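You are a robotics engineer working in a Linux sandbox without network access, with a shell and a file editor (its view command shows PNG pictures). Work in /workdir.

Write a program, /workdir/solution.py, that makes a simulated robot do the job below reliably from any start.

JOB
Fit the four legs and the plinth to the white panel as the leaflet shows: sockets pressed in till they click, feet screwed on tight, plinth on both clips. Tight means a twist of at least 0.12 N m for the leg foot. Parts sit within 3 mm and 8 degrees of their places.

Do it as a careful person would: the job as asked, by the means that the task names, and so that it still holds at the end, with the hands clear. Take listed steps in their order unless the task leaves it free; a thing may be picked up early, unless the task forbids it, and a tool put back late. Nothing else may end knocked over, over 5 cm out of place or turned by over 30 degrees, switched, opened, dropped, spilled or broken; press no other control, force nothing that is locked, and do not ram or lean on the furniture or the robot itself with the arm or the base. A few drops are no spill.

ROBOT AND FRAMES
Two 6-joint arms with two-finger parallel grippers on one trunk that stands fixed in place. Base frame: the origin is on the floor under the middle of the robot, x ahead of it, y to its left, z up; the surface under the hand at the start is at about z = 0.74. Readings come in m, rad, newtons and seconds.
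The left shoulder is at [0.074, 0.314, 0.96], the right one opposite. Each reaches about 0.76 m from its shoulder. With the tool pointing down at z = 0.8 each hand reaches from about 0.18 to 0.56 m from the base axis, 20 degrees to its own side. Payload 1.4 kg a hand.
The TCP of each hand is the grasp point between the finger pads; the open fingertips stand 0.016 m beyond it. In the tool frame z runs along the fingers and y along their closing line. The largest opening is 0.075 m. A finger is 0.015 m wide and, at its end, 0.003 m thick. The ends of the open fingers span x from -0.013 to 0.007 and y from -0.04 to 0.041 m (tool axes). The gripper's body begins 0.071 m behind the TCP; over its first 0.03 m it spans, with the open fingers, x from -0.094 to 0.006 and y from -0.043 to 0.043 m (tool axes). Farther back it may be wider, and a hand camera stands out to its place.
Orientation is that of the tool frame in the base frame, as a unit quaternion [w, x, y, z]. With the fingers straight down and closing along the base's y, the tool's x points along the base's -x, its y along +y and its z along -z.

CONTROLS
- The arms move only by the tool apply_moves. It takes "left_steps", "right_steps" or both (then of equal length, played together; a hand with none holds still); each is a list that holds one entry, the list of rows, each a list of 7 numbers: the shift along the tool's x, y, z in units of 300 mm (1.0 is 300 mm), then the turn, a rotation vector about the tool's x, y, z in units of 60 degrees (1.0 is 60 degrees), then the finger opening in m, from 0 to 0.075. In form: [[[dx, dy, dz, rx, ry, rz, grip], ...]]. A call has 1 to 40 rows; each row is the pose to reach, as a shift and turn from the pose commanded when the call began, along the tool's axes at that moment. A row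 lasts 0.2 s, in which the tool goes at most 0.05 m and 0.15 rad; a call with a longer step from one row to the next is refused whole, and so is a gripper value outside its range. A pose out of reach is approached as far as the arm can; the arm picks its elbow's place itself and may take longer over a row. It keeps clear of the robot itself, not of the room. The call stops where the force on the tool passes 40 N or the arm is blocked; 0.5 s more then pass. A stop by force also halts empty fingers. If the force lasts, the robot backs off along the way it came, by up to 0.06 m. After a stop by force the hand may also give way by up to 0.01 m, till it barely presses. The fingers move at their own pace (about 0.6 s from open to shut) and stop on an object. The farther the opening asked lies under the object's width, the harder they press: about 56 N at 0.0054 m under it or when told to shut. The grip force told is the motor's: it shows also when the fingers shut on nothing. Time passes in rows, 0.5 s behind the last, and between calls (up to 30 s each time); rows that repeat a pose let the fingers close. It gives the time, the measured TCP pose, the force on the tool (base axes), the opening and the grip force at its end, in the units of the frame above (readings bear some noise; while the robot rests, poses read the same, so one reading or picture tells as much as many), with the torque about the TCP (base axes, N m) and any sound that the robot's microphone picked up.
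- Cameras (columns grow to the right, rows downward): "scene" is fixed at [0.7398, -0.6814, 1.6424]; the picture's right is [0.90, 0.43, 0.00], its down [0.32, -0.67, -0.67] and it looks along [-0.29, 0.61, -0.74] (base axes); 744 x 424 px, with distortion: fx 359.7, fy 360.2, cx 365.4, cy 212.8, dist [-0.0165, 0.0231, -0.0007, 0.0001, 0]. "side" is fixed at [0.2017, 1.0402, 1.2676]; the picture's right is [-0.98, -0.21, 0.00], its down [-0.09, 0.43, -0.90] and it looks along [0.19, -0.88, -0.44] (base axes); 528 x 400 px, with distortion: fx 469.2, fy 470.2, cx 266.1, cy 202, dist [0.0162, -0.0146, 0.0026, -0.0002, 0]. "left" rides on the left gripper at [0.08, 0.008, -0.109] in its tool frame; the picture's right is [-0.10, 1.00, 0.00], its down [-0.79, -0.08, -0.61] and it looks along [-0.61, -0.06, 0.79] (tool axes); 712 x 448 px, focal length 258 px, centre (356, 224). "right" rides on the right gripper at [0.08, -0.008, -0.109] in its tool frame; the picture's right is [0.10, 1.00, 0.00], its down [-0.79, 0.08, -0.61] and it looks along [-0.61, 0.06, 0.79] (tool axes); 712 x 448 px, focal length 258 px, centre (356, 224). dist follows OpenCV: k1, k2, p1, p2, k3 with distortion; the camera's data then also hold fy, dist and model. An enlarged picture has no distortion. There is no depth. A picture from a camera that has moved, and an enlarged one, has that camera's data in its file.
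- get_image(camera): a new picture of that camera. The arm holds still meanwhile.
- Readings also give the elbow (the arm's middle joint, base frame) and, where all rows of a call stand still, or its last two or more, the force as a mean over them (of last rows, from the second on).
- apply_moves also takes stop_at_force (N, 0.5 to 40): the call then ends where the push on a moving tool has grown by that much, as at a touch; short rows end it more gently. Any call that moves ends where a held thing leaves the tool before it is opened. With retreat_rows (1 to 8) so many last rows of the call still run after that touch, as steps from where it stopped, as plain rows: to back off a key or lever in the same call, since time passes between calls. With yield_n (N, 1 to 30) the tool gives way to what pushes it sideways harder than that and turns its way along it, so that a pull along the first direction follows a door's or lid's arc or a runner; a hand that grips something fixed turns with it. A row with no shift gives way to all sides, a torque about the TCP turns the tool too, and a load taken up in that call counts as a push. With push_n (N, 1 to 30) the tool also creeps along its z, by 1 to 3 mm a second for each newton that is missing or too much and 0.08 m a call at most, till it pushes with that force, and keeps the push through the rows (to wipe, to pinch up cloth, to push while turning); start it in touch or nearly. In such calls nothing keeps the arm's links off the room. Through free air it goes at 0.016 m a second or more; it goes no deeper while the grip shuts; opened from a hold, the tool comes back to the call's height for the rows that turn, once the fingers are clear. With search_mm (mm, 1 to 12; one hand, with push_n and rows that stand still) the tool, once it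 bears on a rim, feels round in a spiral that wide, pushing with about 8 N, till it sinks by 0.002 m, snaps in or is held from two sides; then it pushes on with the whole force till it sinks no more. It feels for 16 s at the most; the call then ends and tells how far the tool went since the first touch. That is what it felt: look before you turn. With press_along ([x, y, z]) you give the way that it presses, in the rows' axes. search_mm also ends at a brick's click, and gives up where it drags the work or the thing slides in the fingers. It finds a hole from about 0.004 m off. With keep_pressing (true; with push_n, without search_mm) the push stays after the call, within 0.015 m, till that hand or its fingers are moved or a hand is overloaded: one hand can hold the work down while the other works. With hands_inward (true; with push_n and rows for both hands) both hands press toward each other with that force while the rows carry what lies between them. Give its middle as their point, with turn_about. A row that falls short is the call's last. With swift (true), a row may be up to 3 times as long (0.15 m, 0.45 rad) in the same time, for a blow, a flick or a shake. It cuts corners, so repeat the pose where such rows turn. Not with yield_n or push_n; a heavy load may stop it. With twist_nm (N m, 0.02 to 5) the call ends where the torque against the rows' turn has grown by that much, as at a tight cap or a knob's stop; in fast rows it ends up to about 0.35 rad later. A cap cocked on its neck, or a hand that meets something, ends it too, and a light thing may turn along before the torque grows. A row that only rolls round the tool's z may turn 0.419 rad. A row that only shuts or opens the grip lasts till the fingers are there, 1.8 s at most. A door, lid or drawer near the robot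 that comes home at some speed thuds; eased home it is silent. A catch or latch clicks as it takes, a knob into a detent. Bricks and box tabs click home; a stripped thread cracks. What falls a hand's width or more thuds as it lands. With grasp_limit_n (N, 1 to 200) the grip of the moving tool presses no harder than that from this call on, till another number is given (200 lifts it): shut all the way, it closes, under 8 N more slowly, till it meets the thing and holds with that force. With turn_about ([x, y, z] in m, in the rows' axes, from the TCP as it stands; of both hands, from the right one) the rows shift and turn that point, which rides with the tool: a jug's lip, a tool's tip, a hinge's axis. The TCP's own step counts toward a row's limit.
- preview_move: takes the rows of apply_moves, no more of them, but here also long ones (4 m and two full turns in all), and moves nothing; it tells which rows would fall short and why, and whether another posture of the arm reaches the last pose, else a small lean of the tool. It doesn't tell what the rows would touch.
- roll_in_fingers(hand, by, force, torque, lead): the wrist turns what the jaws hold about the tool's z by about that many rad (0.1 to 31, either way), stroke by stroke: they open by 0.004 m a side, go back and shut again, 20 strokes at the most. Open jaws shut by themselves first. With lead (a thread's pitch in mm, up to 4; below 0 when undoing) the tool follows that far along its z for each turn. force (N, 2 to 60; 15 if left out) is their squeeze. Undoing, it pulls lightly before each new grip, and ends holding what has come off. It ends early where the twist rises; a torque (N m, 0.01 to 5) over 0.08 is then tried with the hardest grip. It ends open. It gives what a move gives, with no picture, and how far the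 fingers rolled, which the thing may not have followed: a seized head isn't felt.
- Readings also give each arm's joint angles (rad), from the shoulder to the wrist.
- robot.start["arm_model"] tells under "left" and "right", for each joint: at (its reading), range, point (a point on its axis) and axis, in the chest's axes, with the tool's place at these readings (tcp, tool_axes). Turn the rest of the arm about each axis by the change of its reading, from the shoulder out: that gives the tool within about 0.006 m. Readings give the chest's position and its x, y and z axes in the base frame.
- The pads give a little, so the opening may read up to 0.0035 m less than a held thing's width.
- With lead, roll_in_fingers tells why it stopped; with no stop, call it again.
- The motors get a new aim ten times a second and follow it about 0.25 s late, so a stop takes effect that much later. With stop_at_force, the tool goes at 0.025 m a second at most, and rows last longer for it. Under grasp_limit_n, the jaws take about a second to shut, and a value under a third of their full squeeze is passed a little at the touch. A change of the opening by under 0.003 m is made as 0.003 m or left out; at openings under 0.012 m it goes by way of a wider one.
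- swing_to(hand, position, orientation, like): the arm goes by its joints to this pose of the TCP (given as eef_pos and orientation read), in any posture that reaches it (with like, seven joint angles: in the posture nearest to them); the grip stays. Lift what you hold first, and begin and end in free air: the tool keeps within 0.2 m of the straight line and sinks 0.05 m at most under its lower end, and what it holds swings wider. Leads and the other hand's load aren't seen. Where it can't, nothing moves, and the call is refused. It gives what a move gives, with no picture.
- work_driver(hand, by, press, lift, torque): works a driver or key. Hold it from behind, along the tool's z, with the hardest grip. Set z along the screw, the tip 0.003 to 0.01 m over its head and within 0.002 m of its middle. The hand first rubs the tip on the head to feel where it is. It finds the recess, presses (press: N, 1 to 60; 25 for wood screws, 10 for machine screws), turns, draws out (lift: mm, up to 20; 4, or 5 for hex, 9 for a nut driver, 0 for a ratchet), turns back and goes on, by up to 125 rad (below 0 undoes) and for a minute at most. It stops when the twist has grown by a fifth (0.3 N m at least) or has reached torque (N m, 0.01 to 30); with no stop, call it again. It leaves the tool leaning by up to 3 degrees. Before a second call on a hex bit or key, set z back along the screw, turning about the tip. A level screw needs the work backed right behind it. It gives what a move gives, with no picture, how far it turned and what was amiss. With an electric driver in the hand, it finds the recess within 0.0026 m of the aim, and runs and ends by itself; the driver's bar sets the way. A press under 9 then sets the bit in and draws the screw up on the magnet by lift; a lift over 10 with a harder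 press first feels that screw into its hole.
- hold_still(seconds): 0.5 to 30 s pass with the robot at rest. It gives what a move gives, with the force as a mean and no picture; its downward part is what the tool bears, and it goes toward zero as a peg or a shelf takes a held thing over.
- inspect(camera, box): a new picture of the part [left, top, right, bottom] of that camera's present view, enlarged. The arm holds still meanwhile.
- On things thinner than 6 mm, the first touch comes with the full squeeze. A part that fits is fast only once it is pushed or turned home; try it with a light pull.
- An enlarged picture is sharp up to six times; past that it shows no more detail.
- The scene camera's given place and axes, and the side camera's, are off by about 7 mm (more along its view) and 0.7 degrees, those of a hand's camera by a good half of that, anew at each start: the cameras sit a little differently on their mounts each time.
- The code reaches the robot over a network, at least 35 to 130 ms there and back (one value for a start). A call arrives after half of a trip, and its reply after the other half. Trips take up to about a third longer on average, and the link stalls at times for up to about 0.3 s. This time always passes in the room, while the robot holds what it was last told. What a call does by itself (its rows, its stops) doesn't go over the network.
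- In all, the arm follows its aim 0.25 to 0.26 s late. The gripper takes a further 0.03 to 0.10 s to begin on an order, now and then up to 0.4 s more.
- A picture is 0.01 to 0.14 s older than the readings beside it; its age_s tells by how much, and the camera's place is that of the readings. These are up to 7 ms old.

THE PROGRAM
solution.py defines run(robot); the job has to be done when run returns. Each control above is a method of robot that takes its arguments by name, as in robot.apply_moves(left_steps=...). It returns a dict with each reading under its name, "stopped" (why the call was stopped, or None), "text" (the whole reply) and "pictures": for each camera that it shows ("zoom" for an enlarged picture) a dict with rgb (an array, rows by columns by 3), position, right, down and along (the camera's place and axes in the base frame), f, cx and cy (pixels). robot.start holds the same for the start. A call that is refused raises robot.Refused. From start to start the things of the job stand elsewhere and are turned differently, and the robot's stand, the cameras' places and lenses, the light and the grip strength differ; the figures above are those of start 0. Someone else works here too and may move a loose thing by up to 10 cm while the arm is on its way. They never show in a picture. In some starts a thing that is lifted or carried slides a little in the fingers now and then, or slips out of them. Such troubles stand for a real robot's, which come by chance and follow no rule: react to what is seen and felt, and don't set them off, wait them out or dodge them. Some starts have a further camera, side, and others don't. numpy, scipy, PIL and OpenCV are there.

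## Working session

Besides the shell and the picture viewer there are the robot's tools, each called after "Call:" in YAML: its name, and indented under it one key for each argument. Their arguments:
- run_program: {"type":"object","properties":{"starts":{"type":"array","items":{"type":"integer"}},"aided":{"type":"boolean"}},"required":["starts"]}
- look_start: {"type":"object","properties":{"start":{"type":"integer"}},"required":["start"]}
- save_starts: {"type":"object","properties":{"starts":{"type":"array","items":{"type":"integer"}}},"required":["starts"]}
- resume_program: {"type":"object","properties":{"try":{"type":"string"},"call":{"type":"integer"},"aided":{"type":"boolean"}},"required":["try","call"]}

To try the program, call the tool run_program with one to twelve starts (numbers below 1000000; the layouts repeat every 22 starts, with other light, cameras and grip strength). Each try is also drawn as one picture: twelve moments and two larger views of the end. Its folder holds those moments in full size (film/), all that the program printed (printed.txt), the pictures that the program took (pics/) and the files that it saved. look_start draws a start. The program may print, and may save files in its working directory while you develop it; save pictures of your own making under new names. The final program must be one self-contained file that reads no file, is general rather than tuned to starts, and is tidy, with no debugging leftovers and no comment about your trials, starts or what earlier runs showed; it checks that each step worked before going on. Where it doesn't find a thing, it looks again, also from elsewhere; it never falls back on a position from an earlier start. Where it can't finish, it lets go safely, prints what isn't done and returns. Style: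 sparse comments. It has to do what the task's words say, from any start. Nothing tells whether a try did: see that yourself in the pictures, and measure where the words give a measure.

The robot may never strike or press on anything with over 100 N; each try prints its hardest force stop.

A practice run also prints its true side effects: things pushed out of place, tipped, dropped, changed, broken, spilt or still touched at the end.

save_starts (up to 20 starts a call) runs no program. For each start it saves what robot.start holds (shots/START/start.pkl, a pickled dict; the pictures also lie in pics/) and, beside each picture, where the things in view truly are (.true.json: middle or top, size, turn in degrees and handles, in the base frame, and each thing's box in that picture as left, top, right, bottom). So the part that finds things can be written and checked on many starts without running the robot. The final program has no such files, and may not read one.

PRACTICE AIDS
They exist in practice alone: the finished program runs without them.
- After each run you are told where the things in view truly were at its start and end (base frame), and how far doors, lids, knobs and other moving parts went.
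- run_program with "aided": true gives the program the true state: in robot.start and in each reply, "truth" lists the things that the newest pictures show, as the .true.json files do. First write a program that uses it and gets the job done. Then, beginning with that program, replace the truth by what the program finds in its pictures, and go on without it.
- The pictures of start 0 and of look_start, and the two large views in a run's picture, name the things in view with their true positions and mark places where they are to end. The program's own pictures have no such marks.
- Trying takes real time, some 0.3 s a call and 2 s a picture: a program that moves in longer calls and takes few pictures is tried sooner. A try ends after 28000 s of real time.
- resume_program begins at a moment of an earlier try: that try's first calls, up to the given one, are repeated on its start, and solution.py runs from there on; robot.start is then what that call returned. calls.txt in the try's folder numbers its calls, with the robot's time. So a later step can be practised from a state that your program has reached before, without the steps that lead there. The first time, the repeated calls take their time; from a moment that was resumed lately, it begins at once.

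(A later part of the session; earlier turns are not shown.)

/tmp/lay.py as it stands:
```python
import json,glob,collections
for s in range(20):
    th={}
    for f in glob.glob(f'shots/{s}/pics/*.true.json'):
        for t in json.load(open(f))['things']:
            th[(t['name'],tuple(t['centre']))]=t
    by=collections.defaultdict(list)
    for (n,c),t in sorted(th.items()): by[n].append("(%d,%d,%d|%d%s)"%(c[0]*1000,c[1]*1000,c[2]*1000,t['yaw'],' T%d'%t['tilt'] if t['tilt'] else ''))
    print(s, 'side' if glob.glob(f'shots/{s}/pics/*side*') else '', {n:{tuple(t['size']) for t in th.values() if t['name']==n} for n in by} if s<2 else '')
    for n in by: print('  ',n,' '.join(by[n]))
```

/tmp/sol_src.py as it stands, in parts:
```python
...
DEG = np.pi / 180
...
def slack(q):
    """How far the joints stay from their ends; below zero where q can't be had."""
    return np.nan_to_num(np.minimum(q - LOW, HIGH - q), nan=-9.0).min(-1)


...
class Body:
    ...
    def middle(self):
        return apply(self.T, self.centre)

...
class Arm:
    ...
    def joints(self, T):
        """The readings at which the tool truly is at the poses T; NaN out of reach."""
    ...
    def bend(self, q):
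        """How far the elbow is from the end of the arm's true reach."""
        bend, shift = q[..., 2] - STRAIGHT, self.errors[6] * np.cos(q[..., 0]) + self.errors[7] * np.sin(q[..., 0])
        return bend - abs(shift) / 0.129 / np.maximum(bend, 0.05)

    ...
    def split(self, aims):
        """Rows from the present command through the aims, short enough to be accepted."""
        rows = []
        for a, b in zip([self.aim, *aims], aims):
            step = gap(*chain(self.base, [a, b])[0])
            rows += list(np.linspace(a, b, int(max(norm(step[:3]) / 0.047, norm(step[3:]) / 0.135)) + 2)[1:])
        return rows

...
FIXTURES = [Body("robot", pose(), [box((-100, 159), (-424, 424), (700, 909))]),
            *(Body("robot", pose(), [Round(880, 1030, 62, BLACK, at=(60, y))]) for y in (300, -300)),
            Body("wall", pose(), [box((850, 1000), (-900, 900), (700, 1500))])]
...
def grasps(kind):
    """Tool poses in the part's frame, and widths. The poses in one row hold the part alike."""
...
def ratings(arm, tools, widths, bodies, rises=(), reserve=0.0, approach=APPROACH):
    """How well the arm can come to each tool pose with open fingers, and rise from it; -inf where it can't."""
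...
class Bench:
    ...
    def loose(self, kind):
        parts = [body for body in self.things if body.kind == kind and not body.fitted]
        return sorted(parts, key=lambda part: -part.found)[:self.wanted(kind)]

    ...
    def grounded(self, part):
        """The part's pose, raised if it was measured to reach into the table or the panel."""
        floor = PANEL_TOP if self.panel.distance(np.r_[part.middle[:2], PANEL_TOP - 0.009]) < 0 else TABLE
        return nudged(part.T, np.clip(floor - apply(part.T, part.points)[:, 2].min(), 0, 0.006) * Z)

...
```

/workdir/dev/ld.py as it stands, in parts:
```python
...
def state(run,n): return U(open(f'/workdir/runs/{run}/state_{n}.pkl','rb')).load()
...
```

```bash
cd /workdir/dev; cat p2_shapes.py; cat p1_math.py
```

```text
# ---------------------------------------------------------------- shapes

BLACK, GREY, IVORY = np.array([80.0, 79, 84]), np.array([118.0, 118, 124]), np.array([235.0, 226, 196])
WHITE, BLUE, GREEN = np.array([240.0, 238, 232]), np.array([65.0, 95, 170]), np.array([175.0, 195, 165])
WOOD, HOLE = np.array([165.0, 140, 102]), np.array([85.0, 65, 45])


class Round:
    """A cylinder or sleeve on the z axis; sizes in mm."""

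    def __init__(self, low, high, outer, colour, inner=0.0, at=(0, 0), shade=0.55):
        self.low, self.high, self.outer, self.inner = (v * MM for v in (low, high, outer, inner))
        self.colour, self.side, self.at = colour, colour * shade, np.r_[at, 0] * MM

    def lifted(self, by):
        solid = copy.copy(self)
        solid.low, solid.high = self.low + by, self.high + by
        return solid

    def hit(self, o, d):
        """Distance along each ray from o, the surface's normal, and how much light gets there."""
        o = o - self.at
        a, b = (d[:, :2] ** 2).sum(1) + 1e-12, d[:, :2] @ o[:2]

        def span(r):
            root = b * b - a * (o[:2] @ o[:2] - r * r)
            root = np.sqrt(np.where(root > 0, root, np.nan))
            return (-b - root) / a, (-b + root) / a

        t0, t1 = (self.low - o[2]) / (d[:, 2] + 1e-12), (self.high - o[2]) / (d[:, 2] + 1e-12)
        near, far = span(self.outer)
        cap = np.minimum(t0, t1)
        t, out = np.maximum(near, cap), np.minimum(far, np.maximum(t0, t1))
        wall, bore = near > cap, np.zeros(len(d), bool)
        if self.inner:
            near, far = span(self.inner)
            bore = (near < t) & (far > t)
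            t = np.where(bore, far, t)
        t = np.where((t < out) & (t > 0), t, np.inf)
        radial = unit((o + np.minimum(t, 9)[:, None] * d) * [1, 1, 0]) * np.where(bore, -1, 1)[:, None]
        return t, np.where((wall | bore)[:, None], radial, -np.sign(d[:, 2:]) * Z), np.where(bore, 0.7, 1.0)

    def edges(self, eye, step):
        points, tangents = [], []
        heights = (self.high, self.low) if self.high - self.low > MM else (self.high,)
        for r in filter(None, (self.outer, self.inner)):
            c = ring(int(np.clip(2 * np.pi * r / step, 14, 90)))
            points += [c * r + Z * z for z in heights]
            tangents += [np.cross(Z, c)] * len(heights)
        eye = (eye - self.at) * [1, 1, 0]
        if norm(eye) > self.outer and self.high - self.low > 2 * step:
            z = np.arange(self.low + step, self.high - step / 2, step)[:, None]
            for sign in (1, -1):
                points.append(turn(Z * sign * np.arccos(self.outer / norm(eye))) @ unit(eye) * self.outer + z * Z)
                tangents.append(Z + 0 * z)
        return np.vstack(points) + self.at, np.vstack(tangents)

    def distance(self, p):
        r = np.hypot(p[..., 0] - self.at[0], p[..., 1] - self.at[1]) - self.outer
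        h = np.maximum(self.low - p[..., 2], p[..., 2] - self.high)
        return np.hypot(np.maximum(r, 0), np.maximum(h, 0)) + np.minimum(np.maximum(r, h), 0)

    @functools.cache
    def skin(self, step):
        heights = np.linspace(self.low, self.high, int((self.high - self.low) / step) + 2)
        return np.vstack([ring(14) * self.outer + Z * z for z in heights]) + self.at


class Block:
    """The convex hull of some corners; sizes in mm."""

    def __init__(self, corners, colour, side=None):
        self.corners = np.array(corners, float) * MM
        self.colour, self.side = colour, colour * 0.6 if side is None else side
        self.planes = np.unique(ConvexHull(self.corners).equations.round(7) + 0.0, axis=0)
        on = abs(self.corners @ self.planes[:, :3].T + self.planes[:, 3]) < 1e-6
        self.lines = [(self.corners[i], self.corners[j]) for i, j in itertools.combinations(range(len(on)), 2)
                      if (on[i] & on[j]).sum() > 1]
        self.known = {}

    def hit(self, o, d):
        rate = d @ self.planes[:, :3].T + 1e-12
        t = -(self.planes[:, :3] @ o + self.planes[:, 3]) / rate
        entry = np.where(rate < 0, t, -np.inf)
        near, far = entry.max(1), np.where(rate > 0, t, np.inf).min(1)
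        return np.where((near < far) & (near > 0), near, np.inf), self.planes[entry.argmax(1), :3], np.ones(len(d))

    def edges(self, eye, step):
        if step not in self.known:
            points, tangents = [np.zeros((0, 3))], [np.zeros((0, 3))]
            for a, b in self.lines:
                n = min(int(norm(b - a) / step + 0.5), 50)
                points.append(a + (np.arange(n)[:, None] + 1) / (n + 1) * (b - a))
                tangents.append(np.tile(unit(b - a), (n, 1)))
            self.known[step] = np.vstack(points), np.vstack(tangents)
        return self.known[step]

    def distance(self, p):
        return (p @ self.planes[:, :3].T + self.planes[:, 3]).max(-1)

    def skin(self, step):
        return np.vstack([self.corners, self.edges(None, step)[0]])


def box(x, y, z, colour=BLACK, side=None):
    return Block(list(itertools.product(x, y, z)), colour, side)


class Body:
    """A rigid thing: its kind, its solids and its pose."""

    def __init__(self, kind, T, solids=None):
        self.kind, self.T, self.solids = kind, T, solids or SHAPES[kind]
        self.fitted, self.found = False, 1.0
        self.points = np.vstack([s.skin(10 * MM) for s in self.solids])
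        self.centre = (self.points.min(0) + self.points.max(0)) / 2
        self.radius = norm(self.points - self.centre).max()

    @property
    def middle(self):
        return apply(self.T, self.centre)

    def distance(self, points):
        local = apply(inv(self.T), points)
        return np.min([s.distance(local) for s in self.solids], 0)


HOLES = [(65, -100), (65, 100), (-95, -100), (-95, 100)]
FAR, NEAR = HOLES[:2], HOLES[2:]
PEG, SOCKET_FLOOR, SOCKET_TOP, TUBE_TOP, CLIP_TOP, STEM, FOOT_TOP = 11, 15, 41, 126, 16, 24, 44
SLOT_HEIGHT, PLINTH_TOP = 40, 145

SHAPES = {
    "panel": [box((-135, 135), (-150, 150), (-18, 0), WHITE, WOOD * 0.9),
              box((123, 133), (-148, 148), (0, 0.02), BLUE)] + [Round(0, 0.02, 7.7, HOLE, at=at) for at in HOLES],
    "socket": [Round(0, PEG, 7, BLACK), Round(PEG, SOCKET_FLOOR, 27.9, BLACK),
               Round(SOCKET_FLOOR, SOCKET_TOP, 21.45, BLACK, 18.4)],
    "tube": [Round(0, 84, 16.9, BLACK * 0.58, shade=0.95), Round(84, 124, 16.9, BLACK * 0.58, 11.65, shade=0.95),
             Round(124, TUBE_TOP, 15.9, BLACK, 11.65)],
    "clip": [Round(0, CLIP_TOP, 21, IVORY, 18.5), box((20, 31.5), (-4, 4), (0, CLIP_TOP), IVORY),
             Block([(x, s * y, z) for x in (31.5, 34.5) for s in (1, -1)
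                    for y, z in ((5, 0), (10, 5), (10, 11), (5, 16))], IVORY)],
    "foot": [Round(0.7, 28, 10.1, BLACK), Round(28, 31.3, 15, BLACK), Round(31.3, 42.3, 25.9, GREY * 0.58, shade=0.95),
             Round(42.3, FOOT_TOP, 24.5, GREY)],
    "plinth": [box((0, 16), (-150, 150), (0, PLINTH_TOP), GREEN)] + [
        box(x, (c + s * y0, c + s * y1), (SLOT_HEIGHT - h, SLOT_HEIGHT + h))
        for c in (100, -100) for s in (1, -1)
        for x, y0, y1, h in (((-7.8, -5.2), 5.6, 14.2, 17.7), ((-5.2, 0), 11.5, 14.2, 17.7),
                             ((-1.3, 0), 14.2, 25.8, 9.8))],
    "block": [box((-77, 77), (-77, 77), (0, 18), WOOD)],
    "high block": [box((-77, 77), (-77, 77), (0, 24), WOOD)],
    "rest": [box((-31, 47), (-62, 62), (-8, 28), WOOD)],
    "leaflet": [Block([(x, y, z) for y in (-215, 215) for x, z in ((0, 0), (164, 265), (200, 0))], WHITE, WHITE * 0.7)],
    "link": [Round(-40, 40, 42, BLACK)],
}


def fingers(width, grow=0.0):
    """The two fingers in the tool frame, each in a lower and an upper piece."""
    sections = ((16, -6, 3), (-25, -32, 11), (-48, -55, 20), (-58, -93, 25), (-71, -93, 25))
    return [Block([(x, s * y, z + (grow if z > 0 else 0)) for z, back, thick in piece
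                   for x in (7 + grow, back - grow) for y in (width / 2 / MM - grow, width / 2 / MM + thick + grow)],
                  BLACK * 0.7) for s in (1, -1) for piece in (sections[:3], sections[2:])]


HOUSING = [box((-94, 7), (-46, 46), (-101, -68)), Round(-200, -101, 31, BLACK, at=(-44, 0))]
CAMERA_ARM = [box((72, 104), (-20, 20), (-135, -103)), box((-15, 72), (-12, 12), (-124, -113))]

"""Fits four legs and a plinth to the panel: sockets, tubes, clips, feet, plinth."""
import collections
import contextlib
import copy
import functools
import itertools

import cv2
import numpy as np
from scipy import ndimage
from scipy.linalg import block_diag
from scipy.optimize import least_squares
from scipy.spatial import ConvexHull
from scipy.spatial.transform import Rotation

MM = 0.001
DEG = np.pi / 180
TABLE = 0.74
X, Y, Z = np.eye(3)


class Trouble(Exception):
    """A step did not work; it may be tried again."""


class Refusal(Trouble):
    """The robot did not accept a call."""


class Lost(Trouble):
    """A part is not where it was thought to be."""


class Slipped(Lost):
    """The held part has left the fingers."""


# ---------------------------------------------------------------- poses

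def norm(v):
    return np.linalg.norm(v, axis=-1)


def unit(v):
    return v / np.maximum(norm(v), 1e-12)[..., None]


def turn(w):
    return cv2.Rodrigues(np.asarray(w, float))[0]


def turn_of(R):
    return Rotation.from_matrix(R[..., :3, :3]).as_rotvec()


def pose(p=(0, 0, 0), R=None):
    T = np.eye(4)
    T[:3, 3] = p
    if R is not None:
        T[:3, :3] = R
    return T


def inv(T):
    return pose(-T[:3, :3].T @ T[:3, 3], T[:3, :3].T)


def apply(T, points):
    return np.asarray(points, float) @ T[:3, :3].T + T[:3, 3]


def nudged(T, shift=(0, 0, 0), w=(0, 0, 0)):
    """T shifted and turned about its own origin, along the world's axes."""
    return pose(T[:3, 3] + shift, turn(w) @ T[:3, :3])


def gap(A, B):
    """The shift and turn that take A to B."""
    return np.r_[B[:3, 3] - A[:3, 3], turn_of(B[:3, :3] @ A[:3, :3].T)]


def between(A, B, t):
    d = gap(A, B) * t
    return nudged(A, d[:3], d[3:])


def onto(a, b):
    """The shortest turn that takes direction a to b."""
    c = np.cross(a, b)
    return (unit(c) if norm(c) > 1e-9 else X) * np.arctan2(norm(c), a @ b)


def lean(T):
    return np.arccos(np.clip(T[2, 2], -1, 1))


def wrap(angle):
    return (angle + np.pi) % (2 * np.pi) - np.pi


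def ring(n):
    t = np.arange(n) * 2 * np.pi / n
    return np.c_[np.cos(t), np.sin(t), np.zeros(n)]


# ---------------------------------------------------------------- arm kinematics

DOWN = np.diag([-1.0, 1.0, -1.0])
LINKS = np.array([[0, 0, 0], [0.02, 0, 0], [0, 0, 0.264], [0.245, 0, 0.06], [0, 0, -0.074], [0, 0, 0]])
AXES = [2, 1, 1, 1, 0, 2]
TCP = np.array([0.044, 0, 0.1663])
LOW = np.array([-2.0, -1.1, -1.17, -2.9, -1.4, -1.95])
HIGH = np.array([2.0, 1.9, 1.36, -0.15, 1.4, 1.95])
STIFFNESS = np.array([80.0, 80, 80, 10, 10, 10])
# The elbow's angle when it is straight, and how the joints turn as it folds.
STRAIGHT, FOLDING = -np.arctan2(LINKS[3, 0], LINKS[3, 2]), np.array([0, -0.49, 1, -0.51, 0, 0])


def pointing(heading, tilt=0.0):
    """Tool axes with the fingers down, then tilted up toward the heading."""
    return turn(Z * heading) @ turn(-Y * tilt) @ DOWN


def chain(base, q):
    """Tool poses, joint places and joint axes for joint angles q (..., 6)."""
    q = np.asarray(q, float)
    R = np.broadcast_to(np.eye(3), q.shape[:-1] + (3, 3)).copy()
    p = base
    places, axes = [], []
    for i, k in enumerate(AXES):
        p = p + R @ LINKS[i]
        places.append(p)
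        axes.append(R[..., k].copy())
        c, s = np.cos(q[..., i, None]), np.sin(q[..., i, None])
        a, b = R[..., (k + 1) % 3].copy(), R[..., (k + 2) % 3].copy()
        R[..., (k + 1) % 3], R[..., (k + 2) % 3] = c * a + s * b, c * b - s * a
    T = np.zeros(q.shape[:-1] + (4, 4))
    T[..., :3, :3] = R @ DOWN
    T[..., :3, 3] = p + T[..., :3, :3] @ TCP
    T[..., 3, 3] = 1
    return T, np.stack(places, -2), np.stack(axes, -2)


def joints_for(base, T):
    """Joint angles for tool poses T (..., 4, 4); NaN out of reach."""
    R = T[..., :3, :3]
    w = T[..., :3, 3] - R @ TCP - base
    yaw = np.arctan2(w[..., 1], w[..., 0])
    c, s = np.cos(yaw)[..., None], np.sin(yaw)[..., None]
    M = R @ DOWN
    m0, m1 = c * M[..., 0, :] + s * M[..., 1, :], c * M[..., 1, :] - s * M[..., 0, :]
    pitch = np.arctan2(m0[..., 2], M[..., 2, 2])
    r = np.hypot(w[..., 0], w[..., 1]) - LINKS[1, 0] - LINKS[4, 2] * np.sin(pitch)
    h = w[..., 2] - LINKS[4, 2] * np.cos(pitch)
    upper, fore = norm(LINKS[2:4])
    cos = (r * r + h * h - upper ** 2 - fore ** 2) / (2 * upper * fore)
    bend = np.arccos(np.where(abs(cos) <= 1, cos, np.nan))
    shoulder = np.arctan2(r, h) - np.arctan2(fore * np.sin(bend), upper + fore * cos)
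    elbow = bend + STRAIGHT
    return np.stack([yaw, shoulder, elbow, pitch - shoulder - elbow,
                     np.arcsin(np.clip(-m1[..., 2], -1, 1)), np.arctan2(m1[..., 0], m1[..., 1])], -1)


def slack(q):
    """How far the joints stay from their ends; below zero where q can't be had."""
    return np.nan_to_num(np.minimum(q - LOW, HIGH - q), nan=-9.0).min(-1)


def jacobian(T, places, axes):
    """How T shifts and turns (rows) with each joint (columns)."""
    return np.concatenate([np.cross(axes, T[..., None, :3, 3] - places), axes], -1).swapaxes(-1, -2)


def own_weight(T, places, axes):
    """Rough torque of the arm's own weight on each joint."""
    middles = [(places[..., i, :] + places[..., i + 1, :]) / 2 for i in (1, 2, 3, 4)]
    middles.append(places[..., 5, :] + 0.07 * T[..., :3, 2])
    torque = np.zeros(places.shape[:-1])
    for i, (weight, middle) in enumerate(zip((14.4, 9.6, 4.6, 3.9, 5.9), middles), 2):
        arm = middle[..., None, :] - places[..., :i, :]
        torque[..., :i] += weight * (arm[..., 0] * axes[..., :i, 1] - arm[..., 1] * axes[..., :i, 0])
    return torque
```

```bash
cd /workdir/dev; cat > t1.py <<'E'
exec(open('ld.py').read())
B=state('056_start12',365)[0]
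part=B.loose('clip')[0];print(part.T, B.panel.T)
for b in B.things: print(b.kind,b.fitted,b.middle.round(3))
tools,widths=grasps('clip')
for tag,bodies in (('all',B.bodies(part)+FIXTURES),('none',FIXTURES),('nofit',[b for b in B.bodies(part) if not b.fitted]+FIXTURES),('noleaf',[b for b in B.bodies(part) if b.kind!='leaflet']+FIXTURES)):
  for arm in B.arms:
    for rises in ((0.035,),()):
      r=ratings(arm,B.grounded(part)@tools,widths,bodies,rises)
      print(tag,arm.side,rises,np.isfinite(r).sum(),r.max())
for arm in B.arms:
    T=(B.grounded(part)@tools)[:,0]
    q=arm.joints(T);ok=np.isfinite(q).all(1)&(T[:,2,2]<-0.3)
    for k in np.flatnonzero(ok): print(arm.side,k,'tilt %.0f'%(np.arccos(-T[k,2,2])/DEG),'slack %.2f bend %.2f'%(slack(q[k]),arm.bend(q[k])), 'w',widths[k])
E
python3 t1.py | cut -c1-200 | head -120
```

```text
[[-0.9999  0.0138  0.0006  0.67  ]
 [-0.0138 -0.9999  0.0067 -0.0074]
 [ 0.0007  0.0067  1.      0.7403]
 [ 0.      0.      0.      1.    ]] [[ 0.9999 -0.0105  0.      0.4138]
 [ 0.0105  0.9999  0.      0.0509]
 [ 0.      0.      1.      0.758 ]
 [ 0.      0.      0.      1.    ]]
panel False [0.414 0.051 0.749]
high block False [ 0.426 -0.216  0.752]
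block False [0.33  0.312 0.749]
plinth False [ 0.443 -0.373  0.818]
rest False [ 0.443 -0.377  0.756]
tube True [0.477 0.15  0.825]
tube True [0.319 0.15  0.825]
tube True [ 0.479 -0.047  0.826]
tube True [ 0.32  -0.049  0.825]
foot False [ 0.646 -0.178  0.76 ]
foot False [ 0.289 -0.269  0.761]
socket True [0.319 0.15  0.767]
socket True [ 0.48  -0.048  0.767]
socket True [ 0.32  -0.05   0.766]
socket True [0.478 0.151 0.766]
foot False [ 0.376 -0.169  0.769]
foot False [ 0.377 -0.257  0.768]
clip False [ 0.663 -0.007  0.748]
clip False [0.46  0.501 0.748]
leaflet False [0.742 0.255 0.872]
all left (0.035,) 0 -inf
all left () 0 -inf
all right (0.035,) 0 -inf
all right () 0 -inf
none left (0.035,) 2 2.1645016992504122
none left () 2 2.1645016992504122
none right (0.035,) 3 2.2220903158012018
none right () 3 2.2220903158012018
nofit left (0.035,) 0 -inf
nofit left () 0 -inf
nofit right (0.035,) 0 -inf
nofit right () 0 -inf
noleaf left (0.035,) 0 -inf
noleaf left () 0 -inf
noleaf right (0.035,) 0 -inf
noleaf right () 0 -inf
left 102 tilt 50 slack 0.52 bend 0.51 w 0.042
left 103 tilt 50 slack 0.48 bend 0.45 w 0.042
right 88 tilt 50 slack 0.30 bend 0.32 w 0.042
right 89 tilt 50 slack 0.49 bend 0.54 w 0.042
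right 90 tilt 50 slack 0.51 bend 0.57 w 0.042
```

```bash
cd /workdir/dev; cat lay.py | head -30; ls ../shots | head -50; ls ../runs/056_start12/*.jpg | tail -8
```

```text
import json,glob,numpy as np,cv2
ims=[]
for s in range(20):
    th={}
    for f in glob.glob(f'shots/{s}/pics/*.true.json'):
        for t in json.load(open(f))['things']: th[(t['name'],tuple(t['centre']))]=t
    im=np.full((250,480,3),255,'uint8');S=350
    P=lambda x,y:(int(240-y*S),int(290-x*S))
    for t in th.values():
        x,y,z=t['centre'];n=t['name']
        if n in('leg tube','leg socket','leg foot','plinth clip'):
            c={'leg tube':(0,0,0),'leg socket':(255,0,0),'leg foot':(128,128,128),'plinth clip':(0,160,255)}[n]
            cv2.circle(im,P(x,y),int(t['size'][0]/2*S),c,-1 if not t['tilt'] else 2)
        else:
            a=np.radians(t['yaw']);R=np.array([[np.cos(a),-np.sin(a)],[np.sin(a),np.cos(a)]])
            pts=[P(*(np.array([x,y])+R@[i*t['size'][0]/2,j*t['size'][1]/2])) for i,j in((1,1),(1,-1),(-1,-1),(-1,1))]
            cv2.polylines(im,[np.array(pts)],True,(0,140,0) if 'plinth b' in n else (60,60,160),1)
    for sy in(1,-1): cv2.circle(im,P(.06,.3*sy),int(.47*S),(200,200,200),1)
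    cv2.putText(im,str(s),(5,20),0,.6,(0,0,255),2);cv2.rectangle(im,(0,0),(479,249),(0,0,0))
    ims.append(im)
cv2.imwrite('/tmp/a.png',np.vstack([np.hstack(ims[i:i+4]) for i in range(0,20,4)]))
0
1
10
11
12
13
14
15
16
17
18
19
2
3
4
5
6
7
8
9
../runs/056_start12/v060_measure.jpg
../runs/056_start12/v061_fault.jpg
../runs/056_start12/v062_fault.jpg
../runs/056_start12/v063_fault.jpg
../runs/056_start12/v064_fault.jpg
../runs/056_start12/v065_fault.jpg
../runs/056_start12/v066_fault.jpg
../runs/056_start12/v067_fault.jpg
```

```bash
cd /workdir; python3 - <<'E'
import json,glob,numpy as np
for s in range(20):
    th={}
    for f in glob.glob(f'shots/{s}/pics/*.true.json'):
        for t in json.load(open(f))['things']: th[(t['name'],tuple(t['centre']))]=t
    out=[]
    for t in th.values():
        x,y,z=t['centre'];n=t['name']
        if n in('leg tube','leg socket','leg foot','plinth clip'):
            r=np.hypot(x-.06,abs(y)-.3)
            if r>0.55: out.append('%s(%.2f,%.2f) r%.3f'%(n.split()[1],x,y,r))
        if 'panel' in n: p=(x,y)
    print(s,p,out)
E
python3 dev/lay.py
```

```text
Traceback (most recent call last):
  File "<stdin>", line 13, in <module>
NameError: name 'p' is not defined. Did you mean: 'np'?
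```

View /tmp/a.png

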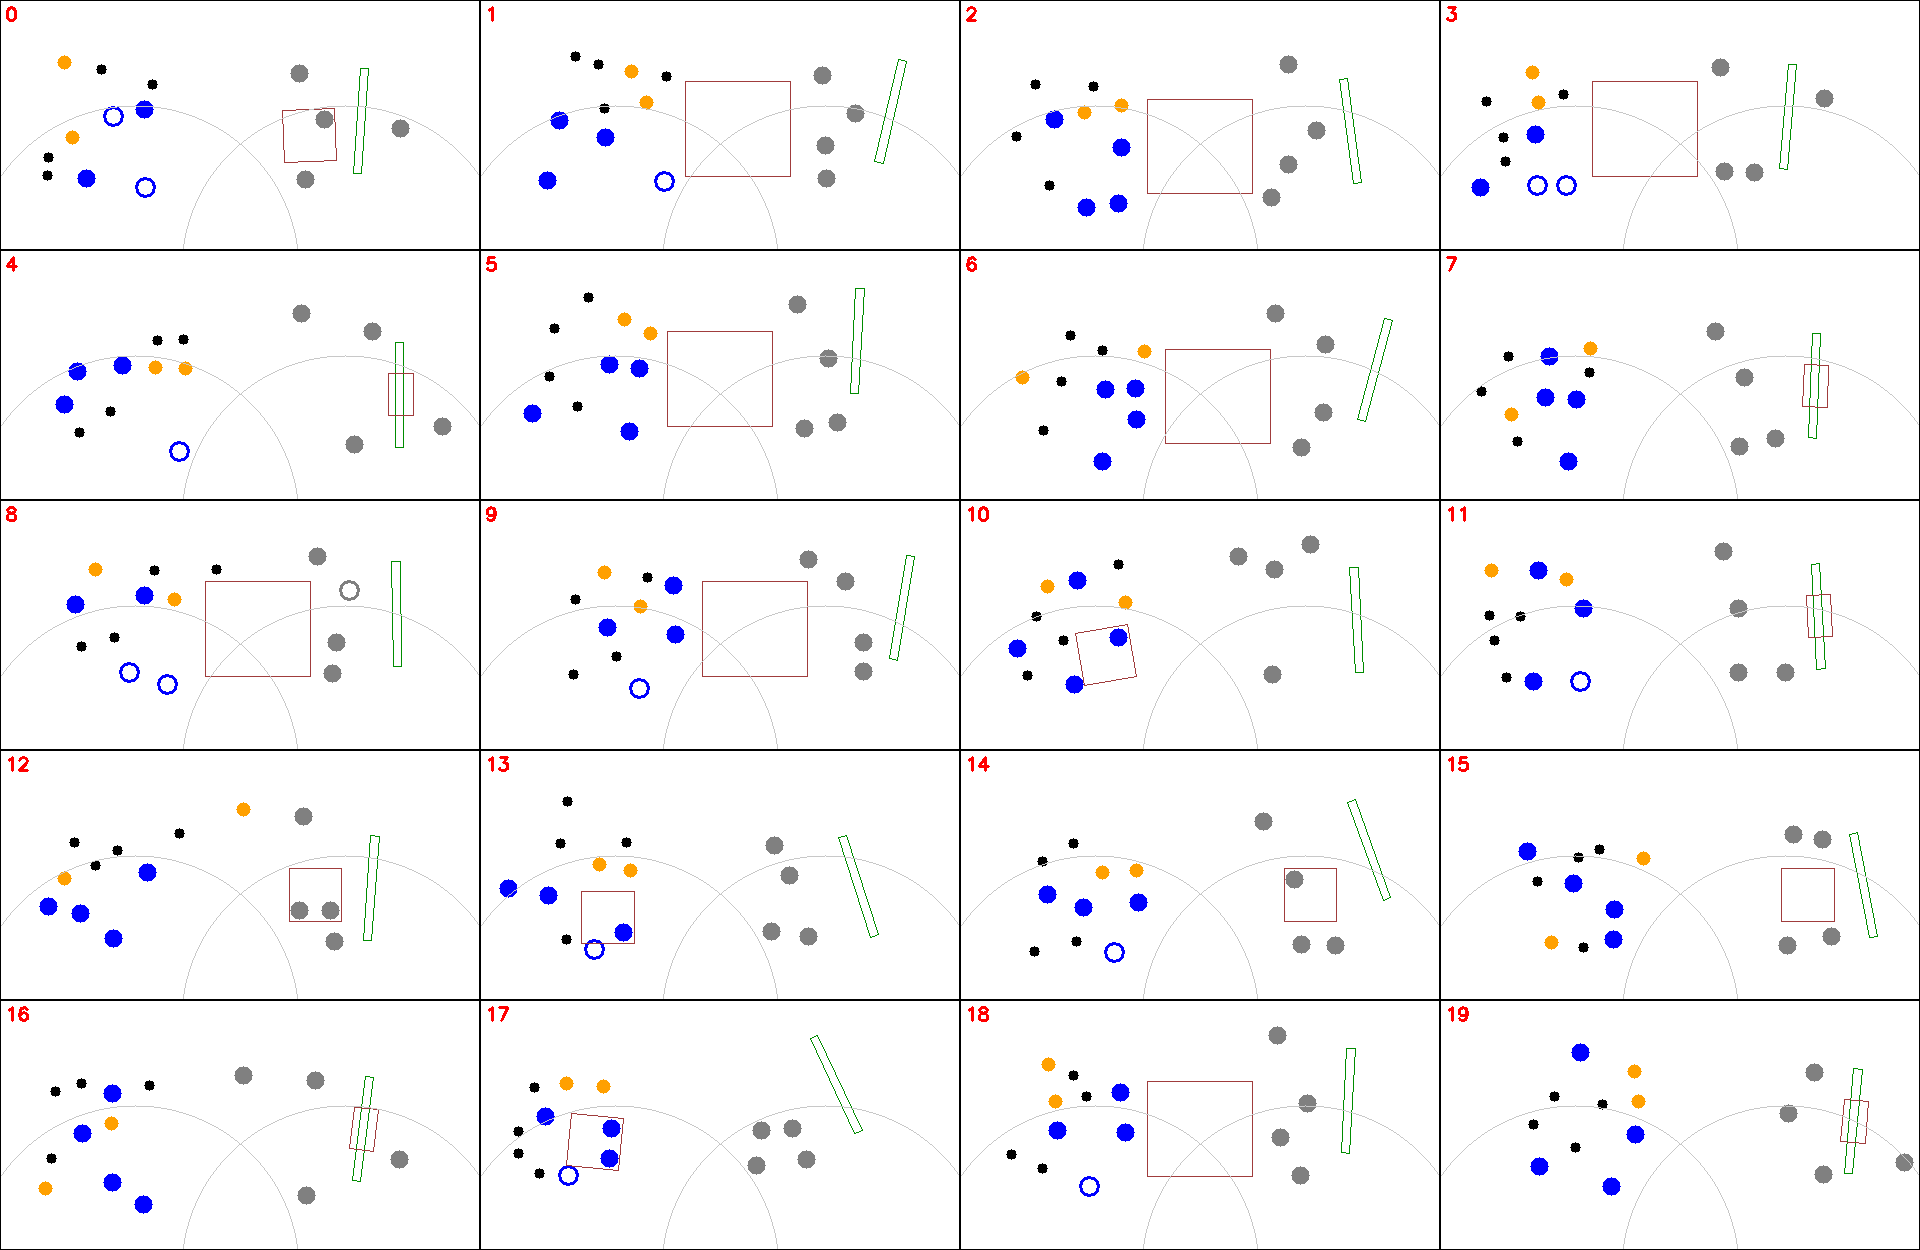

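```bash
cd /workdir; dev/L 056_start31 | grep -v "anchor\|^  \[v\|correct\|swing_to\|drag\|poke\|trim\|stroke\|press\|sink" | awk '/##### tighten/{f=1} f' | cut -c1-260 | head -120
```

```text
##### tighten (65, -100) t1134 t2100
tightening 2.07 ('right', 'holder tilt 54', 'turner tilt 72')
route -0.0079 0.0221 10
sight leg 0.86 154 [ 2.6  0.2 -1.  -1.3 13.3  0. ]
grasp miss [-0.5  0.1  0.8  3.5 -0.2  1.2] open 0.066
  width 0.0327 0.034
sight leg 0.68 102 [ 1.   2.7 -1.2  9.4 -5.6 -0.1]
grasp miss [ 0.5  0.4 -0.4 -2.2 -0.5 -1.7] open 0.075
  #1395 t2127 apply_moves {'grasp_limit_n': 12} 
  width 0.0504 0.051
  twist 0.19 0.19 12 12.6 [-3.4 -4.8 -0.5]
  twist 0.35 0.44 12 8.8 [-2.7 -3.6  1.3]
  twist 0.51 0.49 12 10.4 [-1.3 -2.1  0.7]
  #1405 t2146 apply_moves {'grasp_limit_n': 200} 
route -0.0031 0.0211 10
== checkpoint 1416 tighten
##### tighten (65, 100) t2159 t2168
tightening -inf ()
draw -7.91 -> -7.20 ('right', (-95, 100), array([-0.05, -0.02,  0.  ]), array([-0.0349, -0.005 ,  0.    ,  0.    ,  0.    ,  0.1516]))
sight leg 0.79 111 [ 2.5 -0.3 -1.1 -9.6 35.6  0.1]
grasp miss [ 0.9 -1.  -0.5 -5.8  0.8  2.4] open 0.066
  width 0.033 0.034
  drawn 2.5 [-44.0415 -19.0748   0.2437] [ 5.6  2.4 -1.3]
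  drawn 3.3 [-44.7059 -18.4891   0.2259] [-2.8 -0.6 -1.5]
  drawn 4.1 [-44.5933 -18.6031  -0.1422] [-1.5 -0.1 -0.2]
  drawn 4.8999999999999995 [-52.8989 -23.2266  -0.1155] [-3.  -0.8 -0.9]
route -0.0014 0.0125 10
panel 0.99 467 [-1.9 -0.4  0.1 -0.1 -0.3 -9.5]
draw -6.99 -> -6.59 None
tightening 1.86 ('left', 'holder tilt 46', 'turner tilt 56')
sight leg 0.76 126 [-0.4 -0.2 -2.4 -0.5 -3.9  0. ]
grasp miss [-0.9  2.4 -2.   0.5  7.6  1.8] open 0.066
  width 0.0324 0.034
sight leg 0.73 145 [-3.   0.8  1.2  1.5  4.7  0. ]
grasp miss [-0.7 -1.2 -0.4 -4.7  4.6 -3.5] open 0.075
  #1456 t2235 apply_moves {'grasp_limit_n': 12} 
  width 0.0507 0.051
  twist -0.02 0.13 12 15.6 [ 3.2 -0.3 -0.7]
  twist 0.24 0.36 12 9.8 [ 2.   0.1 -0.3]
  twist 0.26 0.37 12 11.1 [ 3.3  1.7 -0.2]
  #1466 t2256 apply_moves {'grasp_limit_n': 200} 
== checkpoint 1477 tighten
##### tighten (-95, -100) t2274 t2264
tightening 2.20 ('right', 'holder tilt 54', 'turner tilt 40')
sight leg 0.86 152 [ 4.  -1.2  0.1  1.2 15.7 -0. ]
grasp miss [ 0.7 -1.2 -0.7  1.2  3.5 -1.3] open 0.066
  width 0.0324 0.034
sight leg 0.70 140 [-2.4  0.2 -1.6 -7.3  5.6  0.1]
grasp miss [ 0.3  0.3  0.2  3.2 -0.8 -0.1] open 0.075
  #1491 t2297 apply_moves {'grasp_limit_n': 12} 
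  width 0.0504 0.051
  twist 0.09 0.12 12 12.8 [-2.5 -5.2  1.5]
  twist 0.22 0.30 12 7.7 [-1.2 -2.1  0.2]
  twist 0.27 0.27 12 8.6 [ 0.3 -0.1 -0.3]
  #1501 t2317 apply_moves {'grasp_limit_n': 200} 
== checkpoint 1512 tighten
##### tighten (-95, 100) t2326 t2336
tightening 2.33 ('left', 'holder tilt 46', 'turner tilt 48')
sight leg 0.77 133 [-1.7 -0.2 -2.  -2.5 -1.1 -0. ]
grasp miss [-0.9  1.8 -3.7  5.6  7.8 -1.6] open 0.066
  width 0.033 0.034
sight leg 0.78 158 [ -0.8  -0.2   1.3  -6.  -25.2   0.1]
grasp miss [-1.5  0.2 -1.1 -5.  -1.7  2.7] open 0.075
  #1525 t2357 apply_moves {'grasp_limit_n': 12} 
  width 0.051 0.051
  twist -0.03 0.07 12 12.7 [ 3.6 -1.4 -1.1]
  twist 0.13 0.27 12 7.6 [ 1.7 -1.2 -1.5]
  #1531 t2368 apply_moves {'grasp_limit_n': 14} 
  twist 0.34 0.48 14 11.6 [ 1.3 -0.7 -1.1]
  twist 0.31 0.43 14 10.7 [ 2.  -0.6 -1.3]
  #1539 t2384 apply_moves {'grasp_limit_n': 200} 
== checkpoint 1548 tighten
##### fit_plinth None t2401 t2392
draw -inf -> -inf None
measure clip 0.92 216 [ -0.1   0.7  -0.4  -0.3   3.7 -16. ] first 0.92 216
clip off -0.7469910957366378
measure clip 0.86 201 [ -0.2  -0.5  -1.3   8.2   7.7 -56.5] first 0.86 201
clip off -1.196126375904576
== checkpoint 1569 drawn
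!!!!! the plinth can't be brought to its place
== checkpoint 1572 fault
panel 0.95 602 [ 0.1 -0.1 -0.  -1.2  0.7 -0.6]
leaflet 0.92051536
stock [] [ 0.5169 -0.5236  0.8246]
== checkpoint 1642 stock
##### fit_plinth None t2471 t2505
draw -inf -> -inf None
measure clip 0.92 213 [-0.   0.7 -0.3  1.8  3.2 -1.3] first 0.92 213
clip off -0.8228834909280385
measure clip 0.84 193 [-0.3 -0.6 -1.3  8.2  8.5  1.9] first 0.84 193
clip off -1.0849474369494219
== checkpoint 1663 drawn
!!!!! the plinth can't be brought to its place
== checkpoint 1666 fault
panel 0.96 658 [ 0.3  0.1  0.2 -1.  -0.9 -1. ]
leaflet 0.9277003
stock [] [ 0.5058 -0.5225  0.8216]
== checkpoint 1736 stock
##### fit_plinth None t2598 t2634
draw -inf -> -inf None
measure clip 0.92 212 [-0.   0.7 -0.4  0.   4.7  0.7] first 0.92 212
clip off -0.7835450931682529
measure clip 0.84 194 [-0.3 -0.5 -1.2  7.7  7.7  1.9] first 0.84 194
clip off -0.9749398491521107
== checkpoint 1757 drawn
!!!!! the plinth can't be brought to its place
== checkpoint 1760 fault
panel 0.93 563 [-0.3 -0.7  0.1 -1.2  2.2 -0. ]
leaflet 0.9348472
stock [] [ 0.5248 -0.5248  0.8206]
== checkpoint 1830 stock
##### fit_plinth None t2723 t2760
draw -inf -> -inf None
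measure clip 0.92 213 [-0.   0.7 -0.4  0.7  4.5 -2.3] first 0.92 213
clip off -0.9135231712915974
measure clip 0.85 191 [-0.3 -0.5 -1.3  7.8  6.4 -1.1] first 0.85 191
clip off -1.0401303648666445
== checkpoint 1851 drawn
!!!!! the plinth can't be brought to its place
== checkpoint 1854 fault
```

```bash
cd /workdir; dev/L 056_start39 | grep -v "anchor\|^  \[v\|correct\|swing_to\|drag\|poke\|trim\|stroke\|press\|sink\|checkpoint" | grep "#####\|!!!!!\|clip\|draw\|tightening\|plan\|width" | cut -c1-220 | head -150
```

```text
stock [('tube', 0.88, [0.579, 0.529, 0.804], 1), ('tube', 0.87, [0.334, 0.515, 0.804], 0), ('tube', 0.71, [0.453, 0.572, 0.805], 1), ('foot', 0.9, [0.359, -0.107, 0.762], 0), ('socket', 0.82, [0.376, 0.316, 0.767], 1), (
##### fit_socket (65, -100) t72 t128
plan socket value 3.49 left [0.4939 0.4961 0.7626] lean 1 tilt 25 None
  width 0.0418 0.043000000000000003
  width 0.0536 0.043000000000000003
!!!!! the fingers missed the socket
stock [('tube', 0.85, [0.581, 0.529, 0.804], 1), ('tube', 0.84, [0.457, 0.574, 0.802], 0), ('tube', 0.93, [0.391, 0.575, 0.803], 0), ('foot', 0.73, [0.373, -0.246, 0.763], 1), ('tube', 0.78, [0.336, 0.515, 0.803], 0), ('
##### fit_socket (65, -100) t248 t284
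  width 0.0544 0.043000000000000003
!!!!! the fingers missed the socket
stock [('tube', 0.91, [0.58, 0.528, 0.804], 1), ('tube', 0.74, [0.456, 0.573, 0.803], 0), ('tube', 0.77, [0.391, 0.575, 0.803], 0), ('socket', 0.82, [0.327, 0.43, 0.763], 12), ('tube', 0.86, [0.333, 0.514, 0.805], 1), ('
##### fit_socket (65, -100) t352 t386
  width 0.052 0.043000000000000003
!!!!! the fingers missed the socket
stock [('tube', 0.91, [0.581, 0.529, 0.803], 1), ('tube', 0.8, [0.454, 0.574, 0.804], 1), ('tube', 0.75, [0.39, 0.575, 0.803], 0), ('socket', 0.83, [0.327, 0.43, 0.762], 13), ('foot', 0.83, [0.375, -0.247, 0.762], 0), ('
##### fit_socket (65, -100) t458 t495
  width 0.0421 0.043000000000000003
##### fit_socket (65, 100) t535 t495
plan socket value 3.88 left [0.4636 0.3071 0.7678] lean 1 tilt 10 None
  width 0.0418 0.043000000000000003
  width 0.049 0.043000000000000003
!!!!! the fingers missed the socket
stock [('tube', 0.83, [0.58, 0.528, 0.804], 1), ('tube', 0.81, [0.455, 0.573, 0.803], 0), ('tube', 0.9, [0.39, 0.574, 0.804], 0), ('foot', 0.89, [0.374, -0.246, 0.762], 1), ('socket', 0.82, [0.327, 0.43, 0.763], 13), ('f
##### fit_socket (65, 100) t627 t664
  width 0.0412 0.043000000000000003
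##### fit_socket (-95, -100) t696 t664
plan socket value 4.08 left [0.376  0.3156 0.7686] lean 1 tilt 0 None
  width 0.0418 0.043000000000000003
##### fit_socket (-95, 100) t734 t664
plan socket value 3.88 left [0.327  0.4303 0.7631] lean 13 tilt 10 None
  width 0.0408 0.043000000000000003
##### fit_tube (65, -100) t770 t664
plan tube value 3.36 left [0.5797 0.528  0.8045] lean 1 tilt 35 None
  width 0.0331 0.034
##### fit_tube (65, 100) t805 t664
plan tube value 3.67 left [0.4554 0.5728 0.8031] lean 0 tilt 20 None
  width 0.0331 0.034
##### fit_tube (-95, -100) t836 t664
plan tube value 3.87 left [0.3899 0.5739 0.8035] lean 0 tilt 10 None
  width 0.033 0.034
##### fit_tube (-95, 100) t876 t664
plan tube value 4.09 left [0.3362 0.5154 0.8029] lean 0 tilt 0 None
  width 0.033 0.034
##### fit_clip (65, -100) t906 t664
plan clip value 2.65 left [0.5795 0.3304 0.7507] lean 1 tilt 35 None
relook clip 0.98 126 [  1.3   1.4  -2.9   6.5 -15.2  -0.2]
  width 0.0409 0.042
relook clip 0.43 30 [-0.3 -0.5  0.3  1.4  1.6  8.5]
measure clip 0.66 140 [ -2.1   0.6   0.7 -15.2 -23.2  64.7] first 0.66 140
clip off 4.197869834800257
relook clip 0.62 59 [ 0.1  0.8  0.2 -0.5 -5.9 26.4]
  width 0.0408 0.042
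relook clip 0.35 14 [ 0.9 -2.1  0.3  0.5 -0.4 -9.9]
measure clip 0.73 140 [ -1.3   0.5   1.6 -24.1 -55.3 -17.6] first 0.73 140
measure clip 0.75 162 [ -2.    0.1   1.1 -12.9 -26.5  15.1] first 0.75 162
clip off -0.13895495611904363
##### fit_clip (65, 100) t1001 t1009
plan clip value 2.85 left [0.589  0.4351 0.7502] lean 1 tilt 20 None
relook clip 0.98 133 [ 0.8  0.4 -2.3  1.2 -6.3 -2.9]
  width 0.0397 0.042
relook clip 0.65 57 [ 0.   0.4  0.1 -4.1 -2.  -0.2]
measure clip 0.81 185 [ -0.6   0.8   0.3 -17.9  -4.6 -10.9] first 0.81 185
clip off -0.6368162315832949
##### fit_foot (65, -100) t1058 t1016
plan foot value 3.02 right [ 0.3574 -0.1061  0.7632] lean 0 tilt 40 None
  width 0.0 0.051000000000000004
!!!!! the fingers missed the foot
##### fit_foot (65, -100) t1118 t1152
plan foot value 3.04 right [ 0.3433 -0.2022  0.7573] lean 59 tilt 40 None
  width 0.0508 0.051000000000000004
  width 0.051 0.051
##### fit_foot (65, 100) t1118 t1407
plan foot value 3.36 left [ 0.4573 -0.1187  0.7691] lean 1 tilt 25 None
  width 0.0502 0.051000000000000004
  width 0.0509 0.051
##### fit_foot (-95, -100) t1631 t1413
plan foot value 3.55 right [ 0.3755 -0.2473  0.7631] lean 0 tilt 20 None
  width 0.0508 0.051000000000000004
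  width 0.051 0.051
##### fit_foot (-95, 100) t1866 t1681
plan foot value 2.98 left [ 0.4618 -0.2066  0.7684] lean 0 tilt 40 None
  width 0.0505 0.051000000000000004
  width 0.0503 0.051
##### tighten (65, -100) t2047 t1681
tightening 1.88 ('right', 'holder tilt 46', 'turner tilt 56')
  width 0.0325 0.034
  width 0.0508 0.051
##### tighten (65, 100) t2109 t2118
tightening 2.02 ('left', 'holder tilt 54', 'turner tilt 72')
  width 0.0328 0.034
  width 0.051 0.051
##### tighten (-95, -100) t2180 t2170
tightening 2.36 ('left', 'holder tilt 40', 'turner tilt 64')
  width 0.0326 0.034
  width 0.0506 0.051
##### tighten (-95, 100) t2264 t2254
tightening 2.40 ('right', 'holder tilt 70', 'turner tilt 0')
  width 0.0328 0.034
  width 0.0509 0.051
##### fit_plinth None t2310 t2321
draw -inf -> 0.87 ('left', (-95, -100), array([-0.06 ,  0.025,  0.   ]), array([-0.0439,  0.0055,  0.    ,  0.    ,  0.    , -0.1815]))
  width 0.0328 0.034
  drawn 2.5 [-53.7199  20.1923   0.7907] [ 0.9 -0.2 -0.3]
  drawn 3.3 [-53.7697  19.8947   0.8357] [ 0.8 -0.3 -0.2]
  drawn 4.1 [-54.3951  20.9115   0.7143] [-0.4  0.8 -1.5]
  drawn 4.8999999999999995 [-64.267   27.6247   0.4187] [-3.2  2.3  0.9]
draw -inf -> 1.73 ('left', (-95, 100), array([0.01, 0.  , 0.  ]), array([-0.0392,  0.0051,  0.    ,  0.    ,  0.    , -0.2239]))
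  width 0.0326 0.034
  drawn 2.5 [ 0.2564 -0.2484  0.9918] [-4.7 -0.5  0.6]
  drawn 3.3 [ 0.6126 -0.497   1.6152] [ 3.7  3.6 -4.5]
  drawn 4.1 [ 0.6973 -0.4072  1.2926] [ 4.6  3.3 -1.8]
  drawn 4.8999999999999995 [1.0236 0.1969 0.9319] [ 1.6  0.9 -1.4]
  drawn 5.699999999999999 [12.5581  0.1376  0.3441] [ 2.5  1.4 -2.2]
draw 2.02 -> 2.42 None
measure clip 0.83 126 [  0.5   0.4  -1.2  -2.5   1.6 980.5] first 0.58 108
clip off 56.04057192433543
!!!!! the clip can't be gripped again
##### fit_plinth None t2453 t2489
draw 2.02 -> 2.42 None
measure clip 0.77 127 [ 0.5  0.3 -0.6 -0.3  5.5 -1.7] first 0.77 127
clip off 55.94536050955168
!!!!! the clip can't be gripped again
##### fit_plinth None t2556 t2592
draw 2.01 -> 2.41 None
measure clip 0.76 123 [ 0.5  0.2 -0.7 -1.   6.9 -0.7] first 0.76 123
clip off 55.90575940432128
!!!!! the clip can't be gripped again
##### fit_plinth None t2657 t2691
draw 2.01 -> 2.41 None
measure clip 0.79 125 [ 0.5  0.3 -0.5  0.2  6.2  3. ] first 0.79 125
clip off 56.080142510237245
!!!!! the clip can't be gripped again
##### fit_plinth None t2760 t2797
draw 2.02 -> 2.42 None
measure clip 0.77 124 [ 0.5  0.3 -0.7 -1.1  5.  -1.5] first 0.76 123
clip off 55.99695016793175
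!!!!! the clip can't be gripped again
##### fit_plinth None t2866 t2902
draw 2.01 -> 2.41 None
measure clip 0.79 128 [ 0.4  0.  -0.6 -2.7  4.7 -0.4] first 0.79 128
clip off 55.975338009620415
!!!!! the clip can't be gripped again
##### fit_plinth None t2969 t3003
draw 2.02 -> 2.42 None
measure clip 0.77 124 [ 0.5  0.2 -0.5 -0.4  6.   0.2] first 0.77 124
clip off 55.98412815045626
!!!!! the clip can't be gripped again
```

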